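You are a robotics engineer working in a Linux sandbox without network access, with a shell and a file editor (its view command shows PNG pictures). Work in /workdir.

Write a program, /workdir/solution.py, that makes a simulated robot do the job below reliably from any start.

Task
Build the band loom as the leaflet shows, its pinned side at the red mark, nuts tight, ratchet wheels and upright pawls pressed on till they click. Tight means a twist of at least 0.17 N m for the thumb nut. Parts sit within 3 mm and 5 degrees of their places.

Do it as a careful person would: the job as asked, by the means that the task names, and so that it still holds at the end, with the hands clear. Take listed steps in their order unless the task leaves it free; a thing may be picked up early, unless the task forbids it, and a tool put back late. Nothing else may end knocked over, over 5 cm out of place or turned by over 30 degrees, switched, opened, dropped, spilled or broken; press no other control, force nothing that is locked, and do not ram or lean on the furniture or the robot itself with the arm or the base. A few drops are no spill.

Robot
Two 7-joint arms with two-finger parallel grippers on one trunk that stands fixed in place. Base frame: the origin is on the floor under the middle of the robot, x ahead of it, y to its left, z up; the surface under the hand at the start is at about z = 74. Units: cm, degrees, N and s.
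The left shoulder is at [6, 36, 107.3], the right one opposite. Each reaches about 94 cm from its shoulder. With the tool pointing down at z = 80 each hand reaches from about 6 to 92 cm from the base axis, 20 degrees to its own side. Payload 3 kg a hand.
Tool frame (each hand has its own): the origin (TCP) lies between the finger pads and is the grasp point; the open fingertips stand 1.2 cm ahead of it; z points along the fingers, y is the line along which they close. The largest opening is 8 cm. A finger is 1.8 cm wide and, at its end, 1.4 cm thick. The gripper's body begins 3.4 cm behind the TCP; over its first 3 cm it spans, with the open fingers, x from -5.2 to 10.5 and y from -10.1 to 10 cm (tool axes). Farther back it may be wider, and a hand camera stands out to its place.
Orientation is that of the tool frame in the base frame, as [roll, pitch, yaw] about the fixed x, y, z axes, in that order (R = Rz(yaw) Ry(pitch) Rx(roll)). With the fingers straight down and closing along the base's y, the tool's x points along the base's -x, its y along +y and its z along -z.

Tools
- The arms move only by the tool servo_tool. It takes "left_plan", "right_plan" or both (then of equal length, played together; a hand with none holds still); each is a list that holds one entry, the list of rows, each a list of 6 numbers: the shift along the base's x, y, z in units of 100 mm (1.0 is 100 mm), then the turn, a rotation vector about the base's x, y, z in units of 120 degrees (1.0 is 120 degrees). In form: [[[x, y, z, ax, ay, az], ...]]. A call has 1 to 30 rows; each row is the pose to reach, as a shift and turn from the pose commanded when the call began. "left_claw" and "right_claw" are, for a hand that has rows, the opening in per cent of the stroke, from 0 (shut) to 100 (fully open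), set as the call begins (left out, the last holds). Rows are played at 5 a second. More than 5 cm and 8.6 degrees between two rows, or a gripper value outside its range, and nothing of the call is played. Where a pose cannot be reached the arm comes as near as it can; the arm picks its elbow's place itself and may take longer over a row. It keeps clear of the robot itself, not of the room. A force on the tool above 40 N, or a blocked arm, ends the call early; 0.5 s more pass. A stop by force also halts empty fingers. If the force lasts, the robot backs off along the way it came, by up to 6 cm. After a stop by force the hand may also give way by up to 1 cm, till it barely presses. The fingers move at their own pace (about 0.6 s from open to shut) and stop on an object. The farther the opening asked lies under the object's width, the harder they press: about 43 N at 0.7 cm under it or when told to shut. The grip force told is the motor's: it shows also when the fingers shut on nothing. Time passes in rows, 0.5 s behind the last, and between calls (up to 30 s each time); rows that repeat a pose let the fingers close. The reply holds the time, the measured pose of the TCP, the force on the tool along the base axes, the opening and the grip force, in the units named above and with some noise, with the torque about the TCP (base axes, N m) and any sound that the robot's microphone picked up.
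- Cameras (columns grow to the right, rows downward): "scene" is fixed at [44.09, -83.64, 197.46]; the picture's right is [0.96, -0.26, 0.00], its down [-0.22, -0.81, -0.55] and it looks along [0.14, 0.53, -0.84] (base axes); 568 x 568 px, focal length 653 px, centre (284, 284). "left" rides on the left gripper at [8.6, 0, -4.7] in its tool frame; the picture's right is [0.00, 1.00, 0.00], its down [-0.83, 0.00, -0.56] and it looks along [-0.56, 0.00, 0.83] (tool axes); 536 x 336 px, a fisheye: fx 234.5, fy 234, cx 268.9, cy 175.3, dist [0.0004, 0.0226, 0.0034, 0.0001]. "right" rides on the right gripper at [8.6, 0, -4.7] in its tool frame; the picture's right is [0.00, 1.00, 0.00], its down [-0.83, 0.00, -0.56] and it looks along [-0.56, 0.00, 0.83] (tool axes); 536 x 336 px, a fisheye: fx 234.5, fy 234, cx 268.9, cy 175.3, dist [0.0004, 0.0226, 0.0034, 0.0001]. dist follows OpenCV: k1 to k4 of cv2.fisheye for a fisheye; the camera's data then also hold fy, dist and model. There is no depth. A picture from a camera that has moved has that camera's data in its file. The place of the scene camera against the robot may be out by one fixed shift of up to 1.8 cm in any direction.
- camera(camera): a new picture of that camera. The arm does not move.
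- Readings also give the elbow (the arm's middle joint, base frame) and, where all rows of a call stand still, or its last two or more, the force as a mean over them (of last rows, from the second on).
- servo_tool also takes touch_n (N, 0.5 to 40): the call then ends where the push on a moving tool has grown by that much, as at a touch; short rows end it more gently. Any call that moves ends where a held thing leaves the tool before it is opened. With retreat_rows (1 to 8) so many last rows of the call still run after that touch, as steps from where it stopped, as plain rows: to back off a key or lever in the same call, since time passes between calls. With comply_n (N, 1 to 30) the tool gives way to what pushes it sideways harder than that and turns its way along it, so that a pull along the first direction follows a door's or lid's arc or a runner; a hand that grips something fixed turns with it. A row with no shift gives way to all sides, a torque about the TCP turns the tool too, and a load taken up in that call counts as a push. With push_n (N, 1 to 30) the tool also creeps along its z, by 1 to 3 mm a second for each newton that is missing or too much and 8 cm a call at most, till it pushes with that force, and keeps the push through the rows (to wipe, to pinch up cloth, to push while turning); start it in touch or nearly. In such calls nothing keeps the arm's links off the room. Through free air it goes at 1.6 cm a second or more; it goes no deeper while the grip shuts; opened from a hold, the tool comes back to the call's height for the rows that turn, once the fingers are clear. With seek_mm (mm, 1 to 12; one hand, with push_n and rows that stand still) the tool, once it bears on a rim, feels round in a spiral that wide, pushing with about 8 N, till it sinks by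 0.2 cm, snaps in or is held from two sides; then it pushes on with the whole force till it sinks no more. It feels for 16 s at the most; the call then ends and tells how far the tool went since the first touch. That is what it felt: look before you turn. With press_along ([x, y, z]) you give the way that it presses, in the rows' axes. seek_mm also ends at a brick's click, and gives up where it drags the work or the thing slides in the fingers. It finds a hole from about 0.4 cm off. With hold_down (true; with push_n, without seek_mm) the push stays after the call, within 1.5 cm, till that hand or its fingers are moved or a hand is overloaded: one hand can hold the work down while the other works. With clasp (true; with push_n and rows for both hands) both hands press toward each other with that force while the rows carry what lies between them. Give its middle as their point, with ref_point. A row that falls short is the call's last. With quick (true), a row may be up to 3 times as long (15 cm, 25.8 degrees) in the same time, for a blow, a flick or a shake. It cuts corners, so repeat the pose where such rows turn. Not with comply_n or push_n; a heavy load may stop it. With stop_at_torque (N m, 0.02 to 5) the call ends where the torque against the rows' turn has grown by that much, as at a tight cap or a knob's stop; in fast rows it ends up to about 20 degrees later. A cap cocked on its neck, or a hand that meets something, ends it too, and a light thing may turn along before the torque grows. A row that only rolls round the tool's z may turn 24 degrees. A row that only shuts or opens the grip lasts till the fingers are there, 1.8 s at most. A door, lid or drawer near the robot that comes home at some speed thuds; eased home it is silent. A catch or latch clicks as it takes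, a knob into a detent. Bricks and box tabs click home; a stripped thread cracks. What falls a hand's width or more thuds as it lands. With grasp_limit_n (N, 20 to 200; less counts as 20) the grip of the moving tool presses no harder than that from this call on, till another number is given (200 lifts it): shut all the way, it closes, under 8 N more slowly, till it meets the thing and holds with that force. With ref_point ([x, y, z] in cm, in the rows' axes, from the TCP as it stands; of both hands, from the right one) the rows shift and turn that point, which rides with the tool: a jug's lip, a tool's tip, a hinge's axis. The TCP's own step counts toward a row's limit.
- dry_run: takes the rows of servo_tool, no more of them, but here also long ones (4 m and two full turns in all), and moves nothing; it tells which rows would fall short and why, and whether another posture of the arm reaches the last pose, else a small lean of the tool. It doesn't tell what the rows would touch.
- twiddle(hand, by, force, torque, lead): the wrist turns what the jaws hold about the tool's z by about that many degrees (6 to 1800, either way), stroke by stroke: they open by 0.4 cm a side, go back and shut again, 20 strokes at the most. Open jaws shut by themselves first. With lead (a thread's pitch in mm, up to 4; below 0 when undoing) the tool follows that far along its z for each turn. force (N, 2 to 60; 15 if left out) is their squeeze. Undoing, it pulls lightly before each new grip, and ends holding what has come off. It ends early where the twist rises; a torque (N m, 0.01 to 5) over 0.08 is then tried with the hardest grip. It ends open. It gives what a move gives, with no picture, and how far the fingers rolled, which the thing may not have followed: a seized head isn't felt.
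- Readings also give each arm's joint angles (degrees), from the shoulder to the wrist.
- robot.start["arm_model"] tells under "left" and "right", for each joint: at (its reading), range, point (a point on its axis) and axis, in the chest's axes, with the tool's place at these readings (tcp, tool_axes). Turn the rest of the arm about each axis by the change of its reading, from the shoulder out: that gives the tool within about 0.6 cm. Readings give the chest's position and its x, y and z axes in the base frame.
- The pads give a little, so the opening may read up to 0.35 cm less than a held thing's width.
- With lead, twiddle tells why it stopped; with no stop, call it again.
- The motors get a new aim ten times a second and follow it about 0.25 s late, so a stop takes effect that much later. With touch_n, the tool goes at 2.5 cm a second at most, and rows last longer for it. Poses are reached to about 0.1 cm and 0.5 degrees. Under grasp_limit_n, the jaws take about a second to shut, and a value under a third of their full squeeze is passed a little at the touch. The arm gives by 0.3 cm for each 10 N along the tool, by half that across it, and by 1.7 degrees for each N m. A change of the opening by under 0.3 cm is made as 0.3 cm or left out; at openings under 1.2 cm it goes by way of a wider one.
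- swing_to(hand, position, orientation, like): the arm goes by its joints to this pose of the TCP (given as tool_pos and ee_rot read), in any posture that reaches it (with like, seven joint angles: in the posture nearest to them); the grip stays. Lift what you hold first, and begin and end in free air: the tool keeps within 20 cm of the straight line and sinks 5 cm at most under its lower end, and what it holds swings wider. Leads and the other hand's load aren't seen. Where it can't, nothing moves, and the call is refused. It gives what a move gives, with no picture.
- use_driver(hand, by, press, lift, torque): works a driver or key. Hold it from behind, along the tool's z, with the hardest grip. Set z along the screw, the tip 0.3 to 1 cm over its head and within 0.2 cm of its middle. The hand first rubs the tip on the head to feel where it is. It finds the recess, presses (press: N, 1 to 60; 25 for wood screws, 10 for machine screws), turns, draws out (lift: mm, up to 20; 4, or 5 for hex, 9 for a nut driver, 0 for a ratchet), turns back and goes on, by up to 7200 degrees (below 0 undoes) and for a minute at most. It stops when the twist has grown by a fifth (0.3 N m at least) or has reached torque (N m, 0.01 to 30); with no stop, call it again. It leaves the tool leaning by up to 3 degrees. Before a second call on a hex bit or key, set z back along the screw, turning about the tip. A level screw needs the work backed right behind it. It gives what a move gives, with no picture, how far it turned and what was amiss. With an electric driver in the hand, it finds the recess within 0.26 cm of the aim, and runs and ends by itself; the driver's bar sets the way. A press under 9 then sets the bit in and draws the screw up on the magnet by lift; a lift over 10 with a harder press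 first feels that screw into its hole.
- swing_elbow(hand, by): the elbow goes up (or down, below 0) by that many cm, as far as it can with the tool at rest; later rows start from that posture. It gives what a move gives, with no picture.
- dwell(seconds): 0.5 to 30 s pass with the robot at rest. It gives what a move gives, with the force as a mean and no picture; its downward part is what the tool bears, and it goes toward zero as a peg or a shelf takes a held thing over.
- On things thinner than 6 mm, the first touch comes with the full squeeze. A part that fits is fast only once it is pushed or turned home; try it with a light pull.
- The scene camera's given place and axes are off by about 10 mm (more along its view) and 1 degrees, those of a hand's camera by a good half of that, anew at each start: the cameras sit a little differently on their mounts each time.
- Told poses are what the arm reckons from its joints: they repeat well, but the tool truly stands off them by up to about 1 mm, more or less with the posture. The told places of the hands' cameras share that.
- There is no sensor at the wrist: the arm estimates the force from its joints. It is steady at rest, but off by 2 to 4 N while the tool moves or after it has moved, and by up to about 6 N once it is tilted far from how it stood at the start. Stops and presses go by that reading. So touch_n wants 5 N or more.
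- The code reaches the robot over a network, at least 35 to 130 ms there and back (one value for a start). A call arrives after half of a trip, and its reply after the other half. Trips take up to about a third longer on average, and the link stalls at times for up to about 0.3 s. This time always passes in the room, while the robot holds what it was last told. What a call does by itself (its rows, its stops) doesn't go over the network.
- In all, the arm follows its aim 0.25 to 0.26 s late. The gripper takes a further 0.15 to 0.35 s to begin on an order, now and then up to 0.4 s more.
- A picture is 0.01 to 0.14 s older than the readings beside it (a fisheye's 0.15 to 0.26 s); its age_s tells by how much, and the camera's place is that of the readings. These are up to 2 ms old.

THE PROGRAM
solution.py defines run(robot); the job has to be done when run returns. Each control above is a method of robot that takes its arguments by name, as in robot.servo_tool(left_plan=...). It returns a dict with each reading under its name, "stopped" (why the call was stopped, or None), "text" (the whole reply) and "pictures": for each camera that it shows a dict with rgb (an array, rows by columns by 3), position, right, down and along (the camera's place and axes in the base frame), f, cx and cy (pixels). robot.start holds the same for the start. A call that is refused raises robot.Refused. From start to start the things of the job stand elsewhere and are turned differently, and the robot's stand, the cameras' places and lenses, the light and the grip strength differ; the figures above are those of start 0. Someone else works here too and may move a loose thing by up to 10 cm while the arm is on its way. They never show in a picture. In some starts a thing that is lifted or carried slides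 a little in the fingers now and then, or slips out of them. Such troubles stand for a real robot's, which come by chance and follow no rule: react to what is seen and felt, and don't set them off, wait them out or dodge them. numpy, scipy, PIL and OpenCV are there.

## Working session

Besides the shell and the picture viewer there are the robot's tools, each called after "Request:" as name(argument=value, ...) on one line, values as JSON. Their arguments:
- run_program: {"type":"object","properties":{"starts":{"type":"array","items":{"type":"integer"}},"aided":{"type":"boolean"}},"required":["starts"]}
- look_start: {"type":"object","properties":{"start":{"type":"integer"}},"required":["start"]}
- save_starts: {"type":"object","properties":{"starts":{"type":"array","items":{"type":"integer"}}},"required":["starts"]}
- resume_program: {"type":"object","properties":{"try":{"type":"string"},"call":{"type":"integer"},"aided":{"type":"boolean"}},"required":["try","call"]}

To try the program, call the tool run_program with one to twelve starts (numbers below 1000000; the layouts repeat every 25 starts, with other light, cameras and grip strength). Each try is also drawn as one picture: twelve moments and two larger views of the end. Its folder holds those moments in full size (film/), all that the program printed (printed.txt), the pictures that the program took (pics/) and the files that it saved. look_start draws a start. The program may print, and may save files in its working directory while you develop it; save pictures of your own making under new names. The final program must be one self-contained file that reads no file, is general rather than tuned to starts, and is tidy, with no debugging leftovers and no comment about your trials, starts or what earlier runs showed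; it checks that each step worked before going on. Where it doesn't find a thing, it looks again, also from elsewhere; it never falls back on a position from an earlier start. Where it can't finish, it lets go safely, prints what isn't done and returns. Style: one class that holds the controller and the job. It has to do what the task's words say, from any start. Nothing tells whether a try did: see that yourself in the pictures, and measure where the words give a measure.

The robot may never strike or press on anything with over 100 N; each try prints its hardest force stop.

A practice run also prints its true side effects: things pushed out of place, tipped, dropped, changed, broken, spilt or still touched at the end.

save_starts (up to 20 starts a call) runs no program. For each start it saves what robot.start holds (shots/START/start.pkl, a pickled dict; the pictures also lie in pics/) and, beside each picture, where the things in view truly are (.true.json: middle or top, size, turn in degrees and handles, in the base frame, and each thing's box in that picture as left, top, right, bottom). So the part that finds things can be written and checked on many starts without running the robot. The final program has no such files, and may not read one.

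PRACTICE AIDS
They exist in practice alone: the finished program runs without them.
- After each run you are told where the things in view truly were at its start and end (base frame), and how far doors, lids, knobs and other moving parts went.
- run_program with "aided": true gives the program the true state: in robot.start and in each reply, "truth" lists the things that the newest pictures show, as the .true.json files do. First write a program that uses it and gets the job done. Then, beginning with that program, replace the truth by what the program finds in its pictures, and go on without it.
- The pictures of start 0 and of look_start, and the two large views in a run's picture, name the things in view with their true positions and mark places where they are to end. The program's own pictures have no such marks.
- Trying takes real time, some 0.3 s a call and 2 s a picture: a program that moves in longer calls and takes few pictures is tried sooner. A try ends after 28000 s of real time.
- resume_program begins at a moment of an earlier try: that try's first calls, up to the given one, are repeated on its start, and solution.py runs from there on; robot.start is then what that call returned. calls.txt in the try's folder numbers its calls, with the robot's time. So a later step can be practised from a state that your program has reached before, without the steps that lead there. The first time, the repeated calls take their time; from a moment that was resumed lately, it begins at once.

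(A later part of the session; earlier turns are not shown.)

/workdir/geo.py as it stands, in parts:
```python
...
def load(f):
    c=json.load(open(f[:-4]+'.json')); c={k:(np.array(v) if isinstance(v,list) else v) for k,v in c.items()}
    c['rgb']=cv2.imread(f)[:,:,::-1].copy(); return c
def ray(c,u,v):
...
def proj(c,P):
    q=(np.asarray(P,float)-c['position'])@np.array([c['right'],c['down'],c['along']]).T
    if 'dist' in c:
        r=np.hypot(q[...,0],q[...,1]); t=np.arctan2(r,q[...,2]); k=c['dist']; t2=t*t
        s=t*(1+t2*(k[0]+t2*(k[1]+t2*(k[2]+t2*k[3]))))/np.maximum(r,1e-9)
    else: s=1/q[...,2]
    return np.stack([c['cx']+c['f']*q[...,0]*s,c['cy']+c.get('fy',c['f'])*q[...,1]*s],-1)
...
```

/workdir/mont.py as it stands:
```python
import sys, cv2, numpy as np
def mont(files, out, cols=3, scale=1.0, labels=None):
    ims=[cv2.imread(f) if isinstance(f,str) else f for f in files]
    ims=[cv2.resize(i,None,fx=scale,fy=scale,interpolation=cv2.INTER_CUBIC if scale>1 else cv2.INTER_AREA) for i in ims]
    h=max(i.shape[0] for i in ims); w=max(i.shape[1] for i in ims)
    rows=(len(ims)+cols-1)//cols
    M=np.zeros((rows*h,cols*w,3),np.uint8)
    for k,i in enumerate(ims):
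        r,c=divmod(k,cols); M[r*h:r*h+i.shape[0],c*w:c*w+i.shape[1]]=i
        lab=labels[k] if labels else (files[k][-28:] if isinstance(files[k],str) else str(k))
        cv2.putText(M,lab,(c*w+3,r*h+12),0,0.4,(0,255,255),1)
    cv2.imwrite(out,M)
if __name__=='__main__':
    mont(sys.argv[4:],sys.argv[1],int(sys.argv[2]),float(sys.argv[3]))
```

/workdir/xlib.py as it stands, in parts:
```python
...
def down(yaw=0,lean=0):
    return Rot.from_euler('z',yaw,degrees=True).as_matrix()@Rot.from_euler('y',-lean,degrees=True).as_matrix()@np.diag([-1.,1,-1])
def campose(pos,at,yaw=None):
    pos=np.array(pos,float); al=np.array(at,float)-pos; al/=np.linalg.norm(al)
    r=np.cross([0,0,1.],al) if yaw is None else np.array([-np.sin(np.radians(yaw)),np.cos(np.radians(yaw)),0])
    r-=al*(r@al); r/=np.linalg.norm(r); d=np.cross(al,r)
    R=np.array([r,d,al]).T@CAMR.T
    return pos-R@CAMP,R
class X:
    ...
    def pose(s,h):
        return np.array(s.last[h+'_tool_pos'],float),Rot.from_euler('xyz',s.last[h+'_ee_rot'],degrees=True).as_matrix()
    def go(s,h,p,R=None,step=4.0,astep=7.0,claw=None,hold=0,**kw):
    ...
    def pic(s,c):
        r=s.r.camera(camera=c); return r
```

View /workdir/v/b.png

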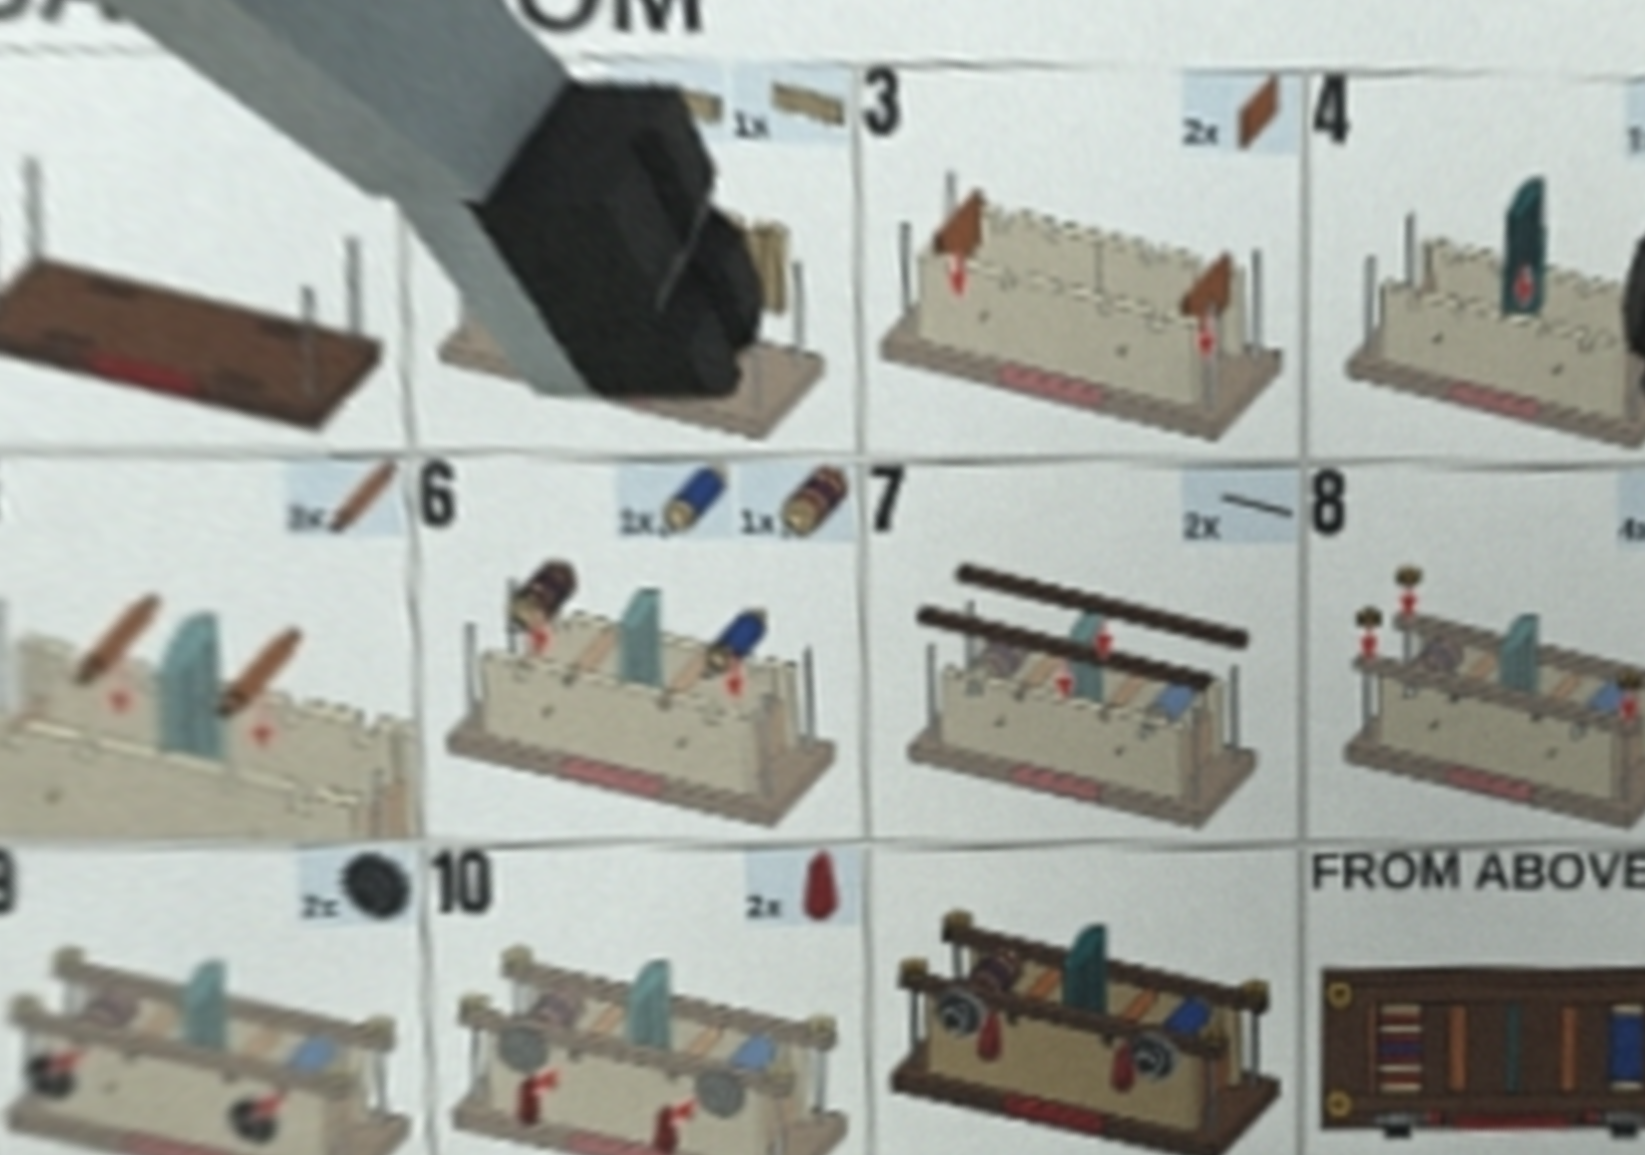

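```bash
cd /workdir; cat > e2.py <<'E'
def run(robot):
    x=X(robot)
    def view(h,T,D,yaw,elev):
        T=np.array(T,float); y=np.radians(yaw); e=np.radians(elev)
        d=np.array([np.cos(y)*np.cos(e),np.sin(y)*np.cos(e),-np.sin(e)])
        p,R=campose(T-d*D,T,yaw)
        q,_=x.pose(h)
        x.go(h,p,R,hold=3); x.pic(h)
    h='right'; p0,R0=x.pose(h)
    for T,D,yaw,el in [((72.5,-10,75.5),30,0,65),((72.5,-10,75.5),30,45,65),((72.5,-10,75.5),28,85,65),((70,-16,75.5),25,30,80),((70,-20,75.5),24,-30,65),((70,-20,75.5),26,-70,60),((70,-22,80),24,0,35),
        ((70,-35,77),17,0,70),((70,-35,77),17,50,60),((67,-35,77),19,0,35),((70,-46,77),17,-40,60),((70,-46,77),15,0,75),((70,-40,77),20,-90,55),
        ((57,-34,74.5),14,0,80),((57,-34,74.5),15,-40,50),((57,-34,74.5),15,40,50),((57,-20,74.5),14,0,80),((57,-18,74.5),16,60,55),
        ((86.9,-21.6,78),17,10,60),((88,-45,76),17,-10,50),((88,-45,76),15,-10,40)]:
        view(h,T,D,yaw,el)
    for c in (100,60,30,10,0):
        x.go(h,(60,-40,100),down(0),claw=c,hold=6); x.pic(h)
    x.go(h,(50,-45,105),R0,claw=100)
    h='left'; p0,R0=x.pose(h)
    for T,D,yaw,el in [((72,14,82),24,0,70),((66,14,82),17,0,75),((78,14,84),17,0,60),((62,14,80),20,0,30),((72,14,80),26,-60,45),((70,14,80),26,-85,50),((70,11,80),26,60,55),((66,11,80),22,75,45),
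        ((70,0,76),28,0,70),((66,0,76),24,-40,60),
        ((78,34,78),24,0,65),((78,34,82),24,-50,45),((78,32,82),24,50,50),((78,36,78),18,0,40),
        ((56,25.8,74.5),14,0,80),((56,25.8,74.5),14,50,55),((56,25.8,74.5),14,-60,50),((67,33,74.5),14,0,70)]:
        view(h,T,D,yaw,el)
E
cat xlib.py e2.py > solution.py
```

```text
(no output)
```

Request:
run_program(starts=[0])

```text
start 0: the program ran to its end; ended at 129 s after 89 calls; force stops 1, the hardest at 40 N; side effects: none; picture: runs/004_start0/film.png
truly, at the start (base frame, cm): loom base middle [72.5, -10.0, 80.5], turned -90.0 degrees; pinned side panel middle [72.3, 11.2, 79.3], turned -1.0 degrees; plain side panel middle [72.4, 17.8, 79.3], turned 179.0 degrees; end board middle [77.9, 38.6, 76.9], turned -91.0 degrees; end board middle [77.8, 33.9, 76.9], turned -91.0 degrees; rigid heddle middle [77.7, 28.9, 82.2], turned -91.0 degrees; warp beam middle [70.6, -32.0, 76.9], turned -98.0 degrees; guide roller middle [69.6, -44.0, 76.9], turned -98.0 degrees; top rail middle [54.9, -3.0, 74.6], turned -89.0 degrees; cloth beam middle [69.8, -38.0, 76.9], turned -98.0 degrees; guide roller middle [68.9, -49.0, 76.9], turned -98.0 degrees; top rail middle [61.4, -9.1, 74.6], turned -86.0 degrees; ratchet wheel middle [86.9, -21.6, 75.1], turned -8.0 degrees; pawl middle [56.0, 25.8, 74.6], turned 6.0 degrees; ratchet wheel middle [88.0, -45.1, 75.1], turned -48.0 degrees; pawl middle [67.1, 33.0, 74.6], turned -54.0 degrees
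truly, at the end (base frame, cm): loom base middle [74.4, -12.2, 80.5], turned -83.0 degrees; pinned side panel middle [72.3, 11.2, 79.3], turned -1.0 degrees; plain side panel middle [72.0, 18.0, 80.1], turned -179.0 degrees; end board middle [77.9, 38.6, 76.9], turned -92.0 degrees; end board middle [77.8, 33.9, 76.9], turned -92.0 degrees; rigid heddle middle [77.5, 28.9, 82.2], turned -92.0 degrees; warp beam middle [70.6, -32.1, 76.9], turned -98.0 degrees; guide roller middle [69.6, -44.1, 76.9], turned -98.0 degrees; top rail middle [54.9, -3.0, 74.6], turned -89.0 degrees; cloth beam middle [69.8, -38.0, 76.9], turned -98.0 degrees; guide roller middle [68.9, -49.0, 76.9], turned -98.0 degrees; top rail middle [61.4, -9.1, 74.6], turned -86.0 degrees; ratchet wheel middle [86.9, -21.6, 75.1], turned -8.0 degrees; pawl middle [56.0, 25.8, 74.6], turned 6.0 degrees; ratchet wheel middle [88.0, -45.1, 75.1], turned -48.0 degrees; pawl middle [67.1, 33.0, 74.6], turned -54.0 degrees
ne []
go right [ 60. -40. 100.] err [ 0.03  0.03 -0.03] [-0.1  0.  -0.1] F [2.4, -0.9, 2.4] w 4.8 None []
go right [ 60. -40. 100.] err [ 0.   -0.05  0.04] [-0.1  0.  -0.1] F [2.4, -0.8, 2.0] w 2.4 None []
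go right [ 60. -40. 100.] err [0.02 0.02 0.06] [-0.1 -0.   0.4] F [2.5, -0.9, 1.9] w 0.79 None []
go right [ 60. -40. 100.] err [ 0.01 -0.04 -0.07] [ 0.4  0.2 -0.1] F [2.4, -0.9, 2.1] w 0.0 None []
go right [ 50. -45. 105.] err [-0.03  0.02  0.08] [-0.1 -0.1 -0. ] F [0.3, 0.2, 0.4] w 8.01 None []
go left [70.98 14.   97.89] err [ 0.04  0.04 -0.03] [-0.1 -0.1  0. ] F [-0.2, -0.4, -0.6] w 8.01 None []
go left [68.18 14.   91.15] err [ 0.01 -0.03  0.02] [0.3 0.  0. ] F [0.1, -1.1, 1.0] w 8.01 None []
go left [77.73 14.   93.41] err [-0.05  0.03  0.  ] [-0.2 -0.   0. ] F [0.4, -0.8, 0.7] w 8.01 None []
go left [54.47 14.   89.51] err [ 0.01  0.01 -0.04] [0.2 0.  0.2] F [-0.5, 0.6, 0.1] w 8.01 None []
go left [67.47 21.84 95.38] err [ 0.02 -0.    0.02] [-0.   0.1 -0.2] F [0.2, 0.7, 1.2] w 8.01 None []
go left [69.33 21.65 96.11] err [ 0.02  0.01 -0.03] [ 0.4  0.2 -0. ] F [0.0, -0.3, 0.6] w 8.01 None []
go left [66.88  5.59 96.72] err [-0.01 -0.04  0.03] [ 0.1 -0.   0. ] F [-0.5, 1.1, 0.8] w 8.01 None []
go left [64.39  4.98 92.55] err [ 0.02  0.04 -0.  ] [0.2 0.  0. ] F [0.7, -0.3, 2.5] w 8.01 None []
go left [67.61  0.   95.65] err [-0.05  0.04  0.05] [-0.1  0.1  0. ] F [1.8, -0.9, 0.6] w 8.01 None []
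go left [63.11  2.42 91.47] err [-0.01 -0.06 -0.03] [ 0.1 -0.3  0.3] F [1.4, 1.0, 0.7] w 8.01 None []
go left [75.6  34.   93.74] err [-0.01  0.02  0.  ] [-0.3  0.  -0.4] F [0.1, -0.6, 1.4] w 8.01 None []
go left [73.09 39.85 95.97] err [ 0.04 -0.04  0.02] [0.4 0.  0. ] F [0.6, 0.6, 1.2] w 8.01 None []
go left [73.89 27.1  96.58] err [ 0.   -0.02  0.01] [-0.2 -0.2  0.1] F [1.1, 0.8, -0.2] w 8.01 None []
go left [73.77 36.   87.39] err [ 0.72 -0.27  2.32] [-3.2 -2.9  1. ] F [0.5, 0.4, 1.4] w 8.01 stopped in row 10 (left hand): the force on the tool passed its limit at 40 N (the readings are from after the stop); the commanded pose is now the measured one []
go left [59.49 25.8  80.48] err [0.43 0.16 1.05] [-1.9 -1.3 -0.1] F [2.7, 1.0, 20.0] w 8.01 None []
go left [56.41 26.29 81.39] err [-0.24 -0.19 -0.43] [-0.3  1.5  0.4] F [-0.3, -0.6, 12.0] w 8.01 None []
go left [56.02 25.77 81.42] err [-0.18  0.19 -0.42] [ 0.9 -1.5  0.6] F [1.3, 1.6, -0.6] w 8.01 None []
go left [69.4  33.   80.99] err [ 0.06  0.05 -0.02] [-0.1  0.1 -0.2] F [-0.1, -1.0, 0.0] w 8.01 None []
```

```bash
cd /workdir; ls runs/004_start0/pics/*.png | wc -l; F=(runs/004_start0/pics/*_right.png); python3 mont.py v/m.png 3 1 ${F[@]:1:12};  python3 mont.py v/m2.png 3 1 ${F[@]:13:15}; F=(runs/004_start0/pics/*_left.png); python3 mont.py v/m3.png 3 1 ${F[@]:1:18}; head -22 runs/004_start0/printed.txt
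```

```text
47
go right [ 67.56 -10.    96.67] err [-0.04 -0.02 -0.  ] [0.1 0.  0.1] F [2.4, 0.1, 0.7] w 8.01 None []
go right [ 69.01 -13.49  96.67] err [ 0.01  0.04 -0.03] [-0.1 -0.4 -0.2] F [1.6, 1.2, 0.7] w 8.01 None []
go right [ 72.14 -14.08  94.86] err [ 0.04 -0.05  0.01] [-0.3  0.  -0.1] F [1.9, -0.5, 1.2] w 8.01 None []
go right [ 71.37 -15.21  92.31] err [-0.04  0.    0.05] [ 0.3 -0.1  0.2] F [2.1, 0.4, 0.5] w 8.01 None []
go right [ 67.92 -18.8   91.24] err [ 0.04 -0.   -0.04] [0.2 0.2 0.1] F [1.9, -0.3, 0.0] w 8.01 None []
go right [ 68.37 -15.52  92.7 ] err [ 0.   -0.01 -0.03] [-0.1 -0.3 -0.1] F [1.5, -0.2, -0.1] w 8.01 None []
go right [ 60.05 -22.    92.43] err [-0.01  0.06  0.03] [-0.  -0.1 -0.1] F [1.8, -0.5, 0.8] w 8.01 None []
go right [ 71.37 -35.    86.31] err [ 0.05 -0.01  0.  ] [-0.3 -0.   0.2] F [2.1, 0.6, 0.6] w 8.01 None []
go right [ 69.83 -35.2   86.41] err [-0.06  0.02  0.02] [-0.   0.3 -0.2] F [2.1, 1.3, 1.2] w 8.01 None []
go right [ 61.14 -35.    86.56] err [ 0.05 -0.05 -0.04] [-0. -0.  0.] F [2.6, 0.3, 1.6] w 8.01 None []
go right [ 69.8  -45.83  86.41] err [-0.08  0.01  0.06] [-0.2 -0.2  0.1] F [3.0, 1.1, 0.0] w 8.01 None []
go right [ 72.69 -46.    84.22] err [ 0.02  0.04 -0.  ] [-0.2 -0.   0.3] F [1.9, 1.2, -0.2] w 8.01 None []
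go right [ 70.   -37.19  88.8 ] err [ 0.02 -0.07 -0.01] [ 0.2 -0.4 -0.1] F [2.6, -0.3, 0.6] w 8.01 None []
go right [ 60.49 -34.    80.48] err [0.01 0.04 0.  ] [-0.2  0.   0.1] F [2.5, -0.5, -0.5] w 8.01 None []
go right [ 56.53 -33.61  82.18] err [-0.02 -0.03  0.01] [-0.1  0.1  0.1] F [2.8, -0.5, 1.2] w 8.01 None []
go right [ 56.53 -34.39  82.18] err [-0.01  0.08 -0.04] [ 0.   0.1 -0.1] F [2.0, 0.2, 0.2] w 8.01 None []
go right [ 60.49 -20.    80.48] err [-0.01 -0.05 -0.01] [-0.1 -0.   0.2] F [2.0, -0.5, 0.5] w 8.01 None []
go right [ 56.74 -18.44  83.03] err [0.03 0.   0.07] [ 0.2 -0.   0. ] F [1.8, -0.5, 0.9] w 8.01 None []
go right [ 86.64 -21.65  87.41] err [-2.71  0.25 -0.48] [ 0.5 -0.2  4. ] F [1.5, -1.0, 0.9] w 8.01 None []
go right [ 86.13 -44.67  85.22] err [ 0.01 -0.04  0.08] [-0.2 -0.1  0.1] F [2.3, 0.8, 1.5] w 8.01 None []
go right [ 86.09 -44.66  83.46] err [-0.05  0.02 -0.01] [ 0.1 -0.1  0. ] F [0.6, -1.1, 1.4] w 8.01 None []
go right [ 60. -40. 100.] err [ 0.03  0.03 -0.03] [-0.1  0.  -0.1] F [2.4, -1.0, 2.5] w 8.01 None []
```

View /workdir/v/m.png

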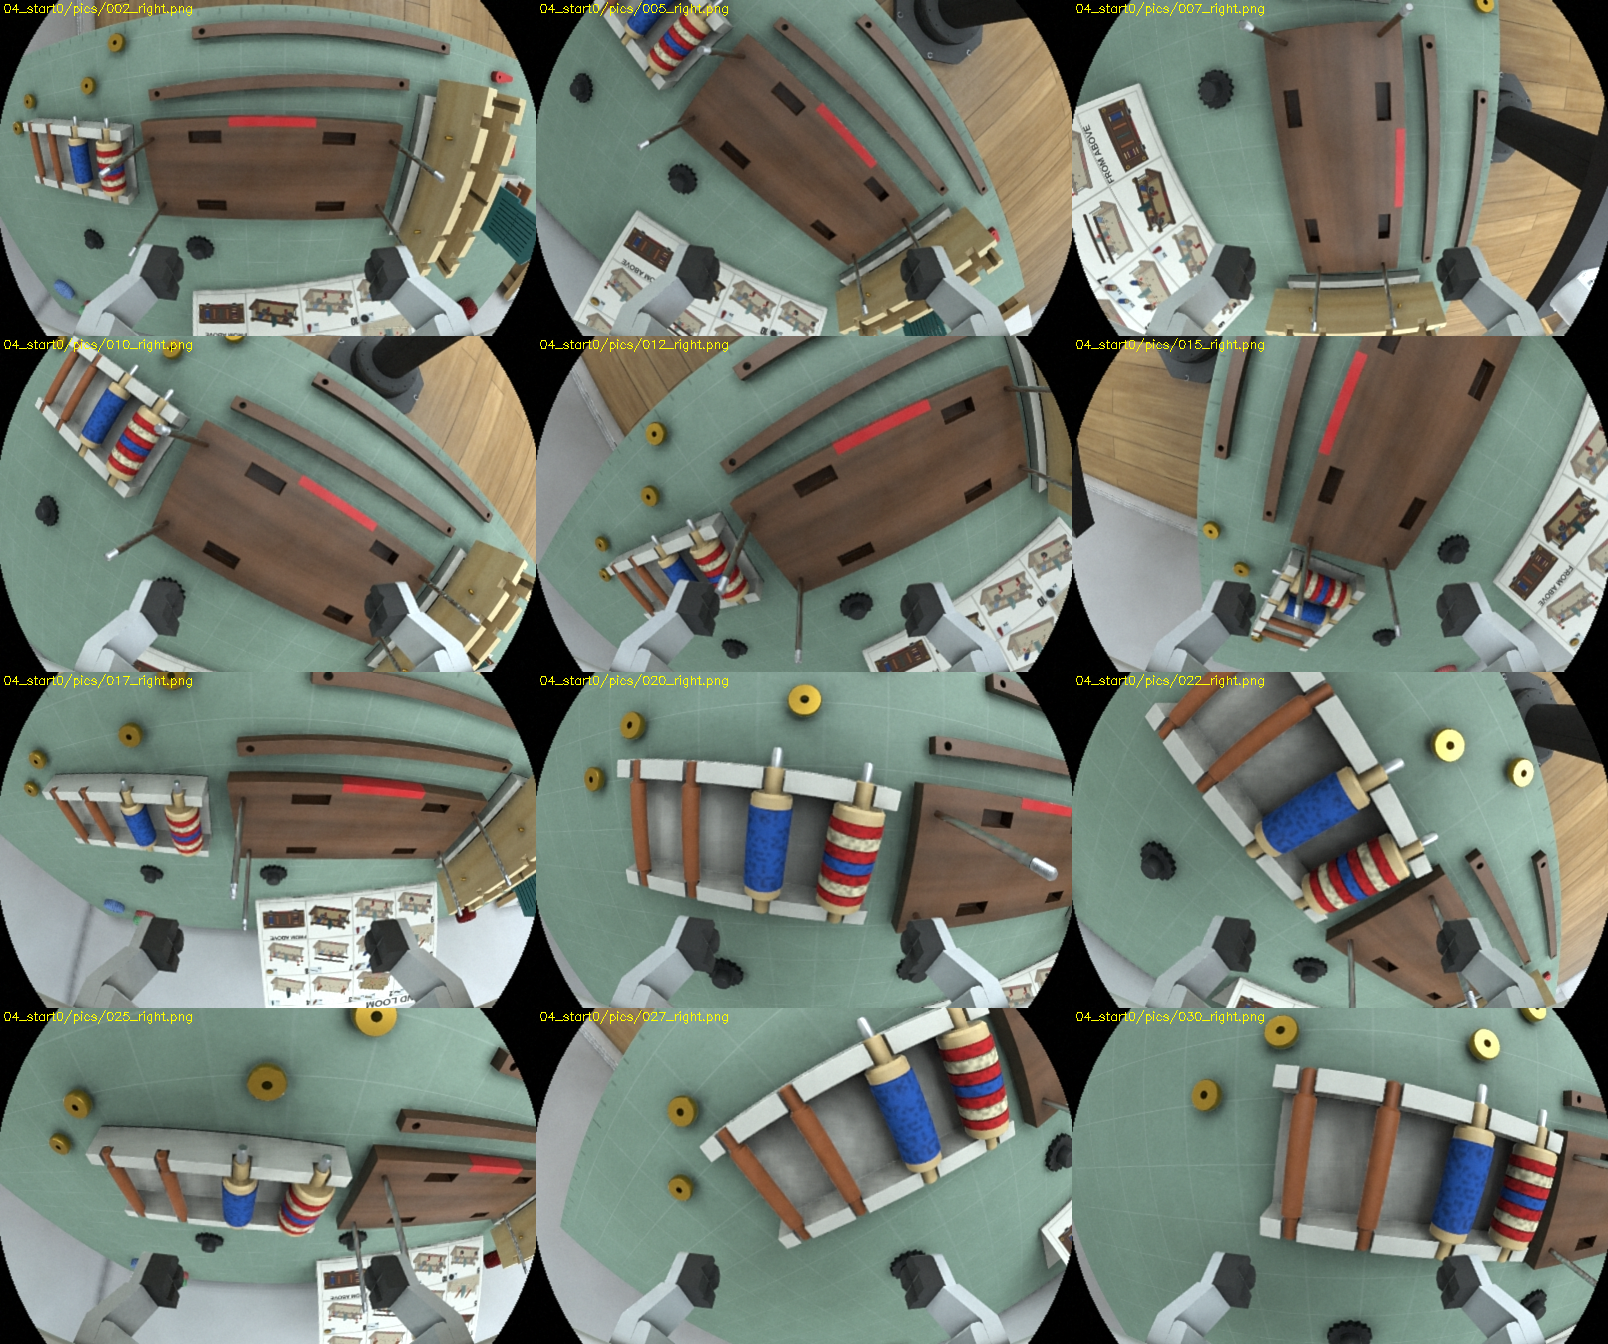

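View /workdir/v/m2.png

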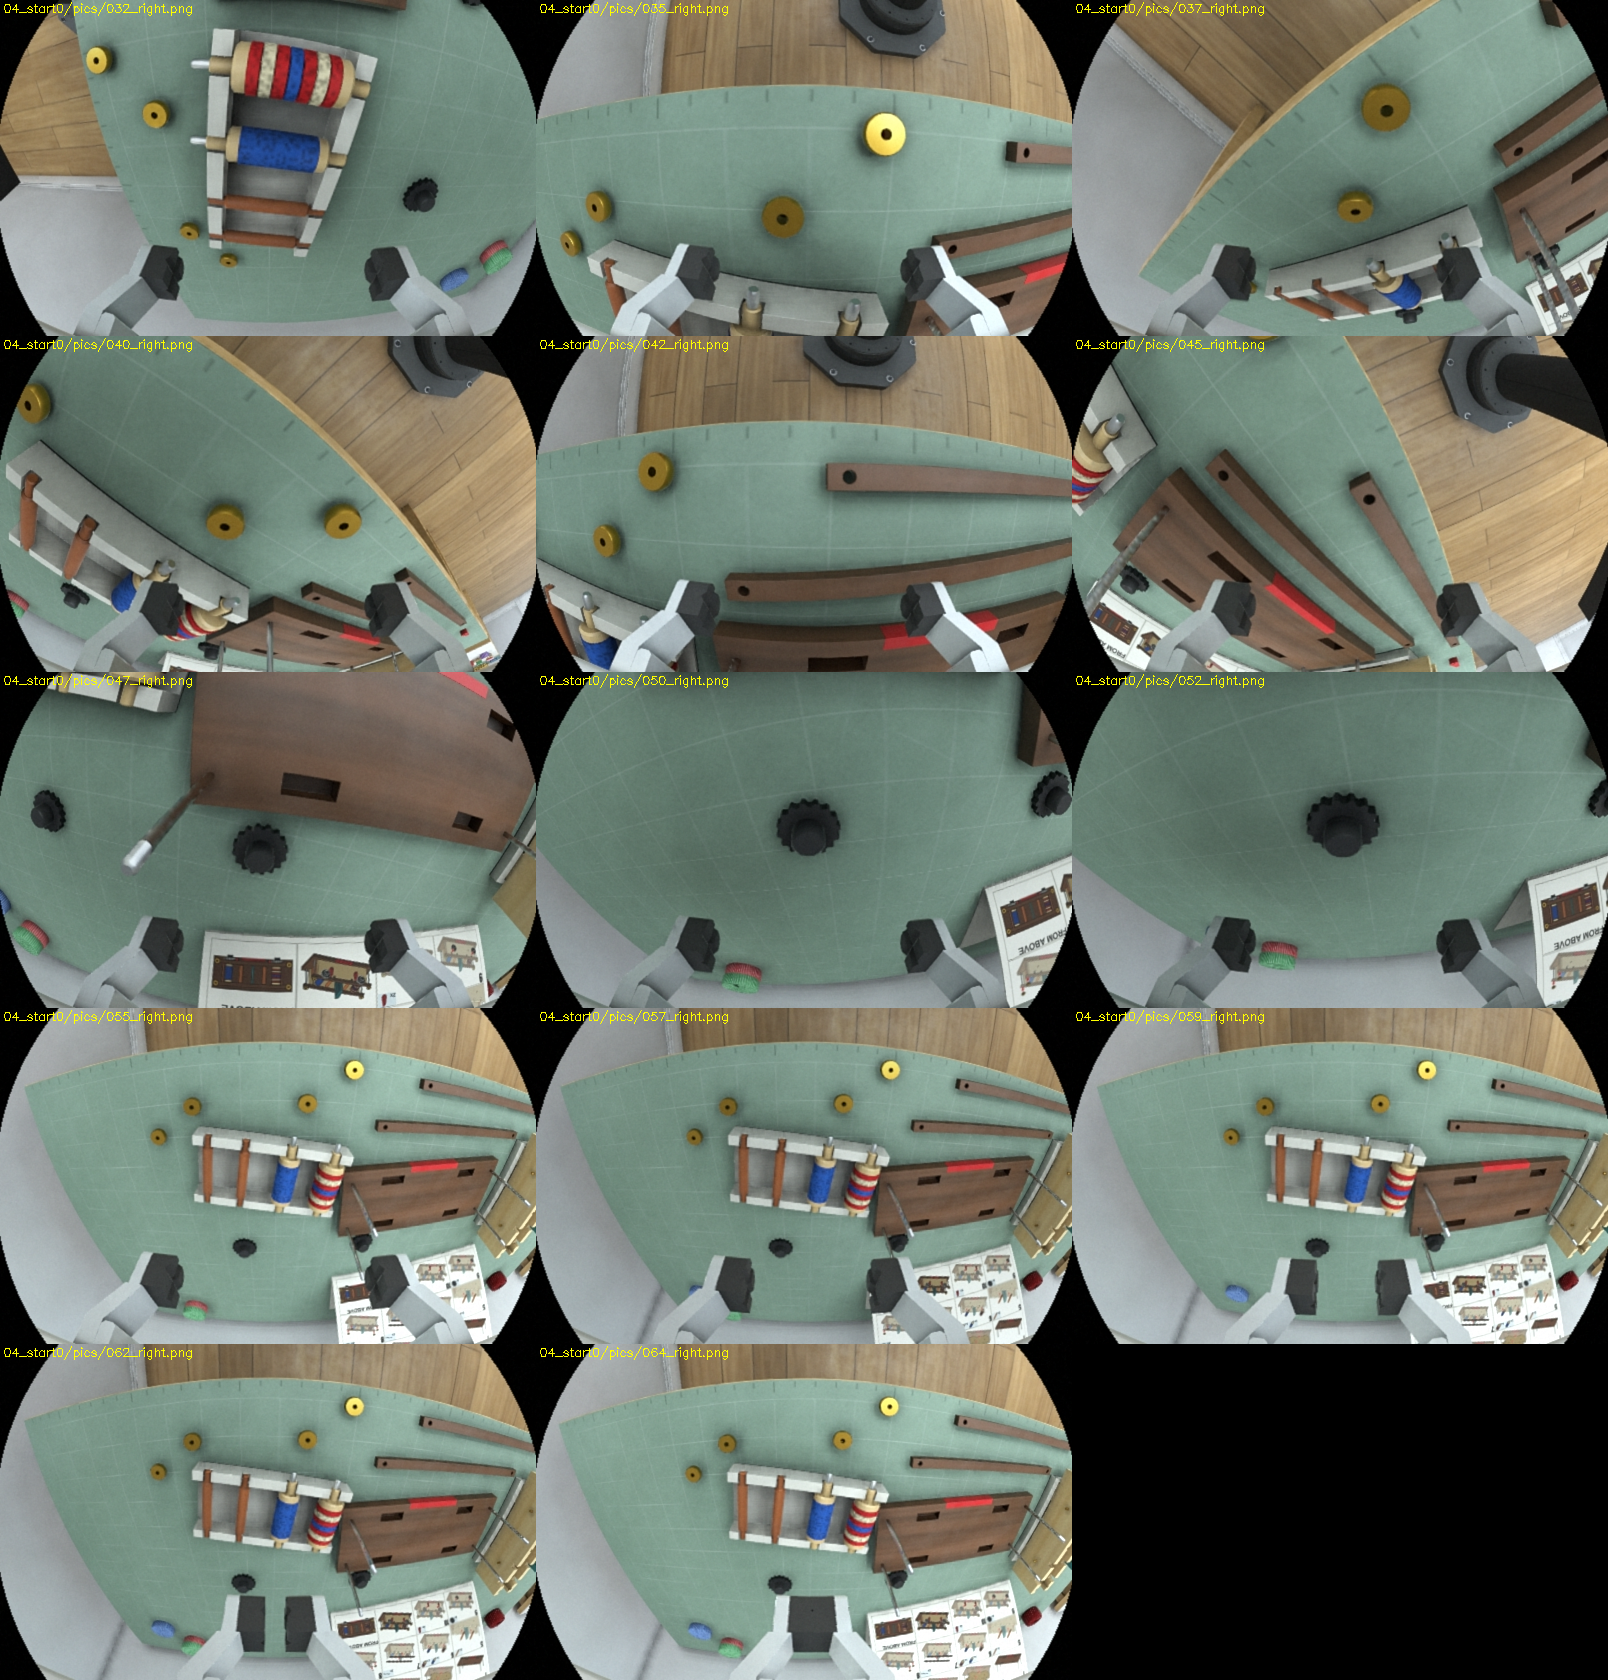

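View /workdir/v/m3.png

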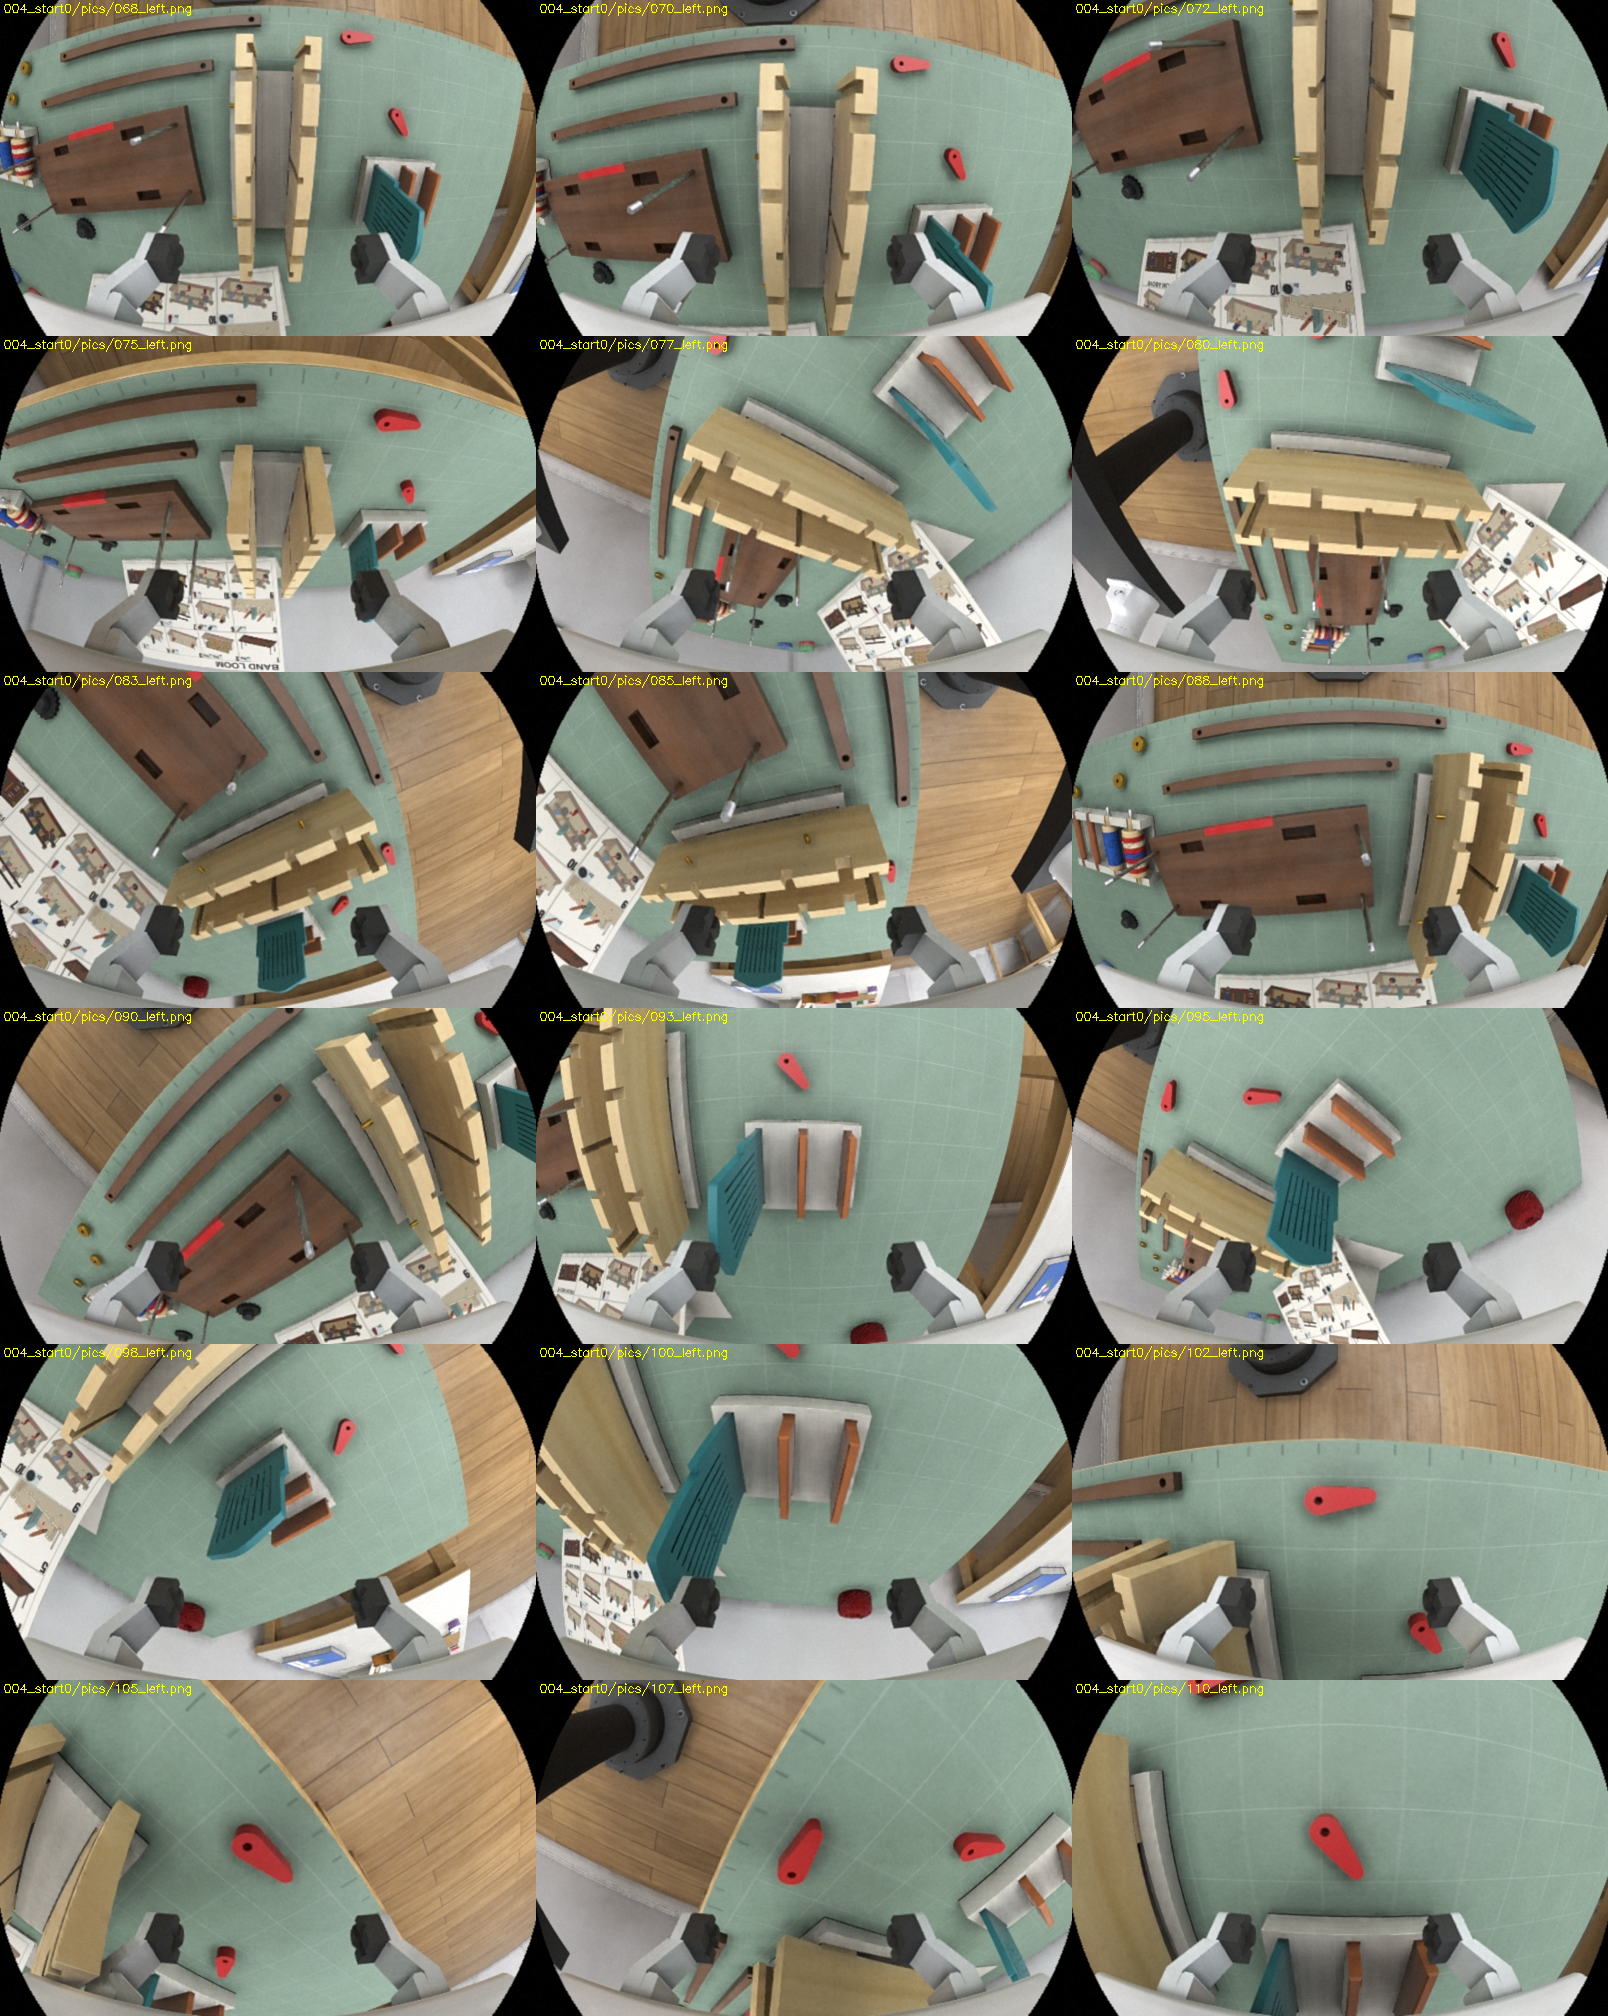

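```bash
cd /workdir; cat > ba.py <<'E'
from geo import *
import glob,sys,pickle
from scipy.optimize import least_squares
def corr(c,x):
    c=dict(c); M=np.array([c['right'],c['down'],c['along']]).T
    U,_,V=np.linalg.svd(M); M=U@V
    c['position']=c['position']+M@x[:3]; M=M@Rot.from_rotvec(x[3:6],degrees=True).as_matrix()
    c['right'],c['down'],c['along']=M.T
    if len(x)>6: c['f']*=1+x[6]/100; c['fy']*=1+x[6]/100; c['cx']+=x[7]; c['cy']+=x[8]
    return c
def calib(files,n=6):
    C=[load(f) for f in files]; sift=cv2.SIFT_create(contrastThreshold=0.02)
    K=[]
    for c in C:
        g=cv2.cvtColor(c['rgb'],cv2.COLOR_RGB2GRAY); m=np.full(g.shape,255,np.uint8); m[228:]=0; m[228:290,200:340]=255
        yy,xx=np.mgrid[:336,:536]; m[np.hypot(xx-269,yy-175)>255]=0
        k,d=sift.detectAndCompute(g,m); K.append((np.array([p.pt for p in k])-0.25,d))
    M=[]
    for i in range(len(C)):
        for j in range(i):
            mm=[a for a,b in cv2.BFMatcher().knnMatch(K[i][1],K[j][1],2) if a.distance<0.7*b.distance]
            if len(mm)>5: M.append((i,j,K[i][0][[a.queryIdx for a in mm]],K[j][0][[a.trainIdx for a in mm]]))
    def res(x):
        D=[corr(c,x) for c in C]; out=[]
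        for i,j,a,b in M:
            da=ray(D[i],*a.T); db=ray(D[j],*b.T); t=D[j]['position']-D[i]['position']; t/=np.linalg.norm(t)
            na=np.cross(t,da); nb=np.cross(t,db)
            out.append(234*np.sum(na*db,1)/np.sqrt(np.sum(na**2,1)+np.sum(nb**2,1)))
        return np.concatenate(out)
    x=np.zeros(n)
    for s in (3,1,.4):
        r=least_squares(res,x,loss='cauchy',f_scale=s); x=r.x
    e=res(x); print(len(e),x.round(3),np.median(abs(e)),np.median(abs(res(x*0))))
    return x
if __name__=='__main__':
    R=sorted(glob.glob('runs/004_start0/pics/*_right.png')); L=sorted(glob.glob('runs/004_start0/pics/*_left.png'))
    R3=sorted(glob.glob('runs/003_start0/pics/*_right.png')); L3=sorted(glob.glob('runs/003_start0/pics/*_left.png'))
    for n in (6,9):
        xr=calib(R[:8]+R3[1:],n); calib(R[8:23],n); xl=calib(L[1:14],n); calib(L3,n)
        if n==6: pickle.dump({'left':xl,'right':xr},open('he0.pkl','wb'))
E
time python3 ba.py
```

```text
7045 [-0.134  0.337  0.688 -0.439 -0.294 -0.502] 0.5005584305505075 1.0656977279746964
1423 [-0.186  0.318  0.658 -0.488 -0.165 -0.497] 5.464041956766363 9.104785969174797
2259 [-0.083  0.631 -0.372  0.101  0.661 -0.265] 1.953388759093239 2.5678456969486922
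3316 [-1.089 -0.401 -1.238  0.869  1.053 -0.061] 0.33656701401191175 0.435163912858634
7045 [-0.141  0.385  0.71  -0.547 -0.427 -0.499 -0.132 -0.583  0.618] 0.49479032572717696 1.0656977279746964
1423 [-0.201  0.336  0.61  -0.493 -0.39  -0.513  0.235 -1.104  0.19 ] 5.464937510243006 9.104785969174797
2259 [-0.113  0.629 -0.398  0.101  0.277 -0.26   0.147 -1.753  0.084] 1.925358536080073 2.5678456969486922
3316 [-1.074 -0.292 -2.024  0.606  0.976 -0.091  1.117  0.44   2.083] 0.3307177239135827 0.435163912858634
real	0m47.014s
user	1m1.288s
sys	0m1.053s
```

```bash
cd /workdir; cat > ortho.py <<'E'
from ba import *
HE=pickle.load(open('he0.pkl','rb'))
def cam(f):
    return corr(load(f),HE['left' if 'left' in f else 'right'])
def ortho(c,O,U,V,ur,vr,S=40,grid=1,gain=1.0):
    O,U,V=map(lambda a:np.array(a,float),(O,U,V))
    X,Y=np.meshgrid(np.arange(ur[0],ur[1],1/S),np.arange(vr[1],vr[0],-1/S))
    m=proj(c,O+X[...,None]*U+Y[...,None]*V).astype(np.float32)
    im=cv2.remap(np.ascontiguousarray(c['rgb'][:,:,::-1]),m[...,0],m[...,1],cv2.INTER_CUBIC)
    im=np.clip(im*gain,0,255).astype(np.uint8)
    for u in np.arange(np.ceil(ur[0]),ur[1],grid):
        for v in np.arange(np.ceil(vr[0]),vr[1],grid):
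            p=(int(round((u-ur[0])*S)),int(round((vr[1]-v)*S))); cv2.circle(im,p,1,(255,255,0),-1)
        cv2.putText(im,'%g'%u,(int((u-ur[0])*S)-6,im.shape[0]-3),0,0.35,(0,255,255),1)
    for v in np.arange(np.ceil(vr[0]),vr[1],grid): cv2.putText(im,'%g'%v,(1,int((vr[1]-v)*S)+4),0,0.35,(0,255,255),1)
    return im
def ax(yaw):
    y=np.radians(yaw); return np.array([np.cos(y),np.sin(y),0]),np.array([-np.sin(y),np.cos(y),0])
P='runs/004_start0/pics/'
E
python3 -c "
from ortho import *
U,V=ax(-90)
a=ortho(cam(P+'002_right.png'),(72.5,-10,75.5),U,V,(-18,18),(-8,8),S=44,gain=1.5)
b=ortho(cam(P+'017_right.png'),(72.5,-17+10-10+7,74),U,(0,0,1),(-18,18),(-1,4),S=44,gain=1.5) 
b=ortho(cam(P+'017_right.png'),(65.5,-10,74),U,(0,0,1),(-18,18),(-1,4),S=44,gain=1.5) 
cv2.imwrite('v/a.png',np.vstack([a,b]))
"
```

```text
(no output)
```

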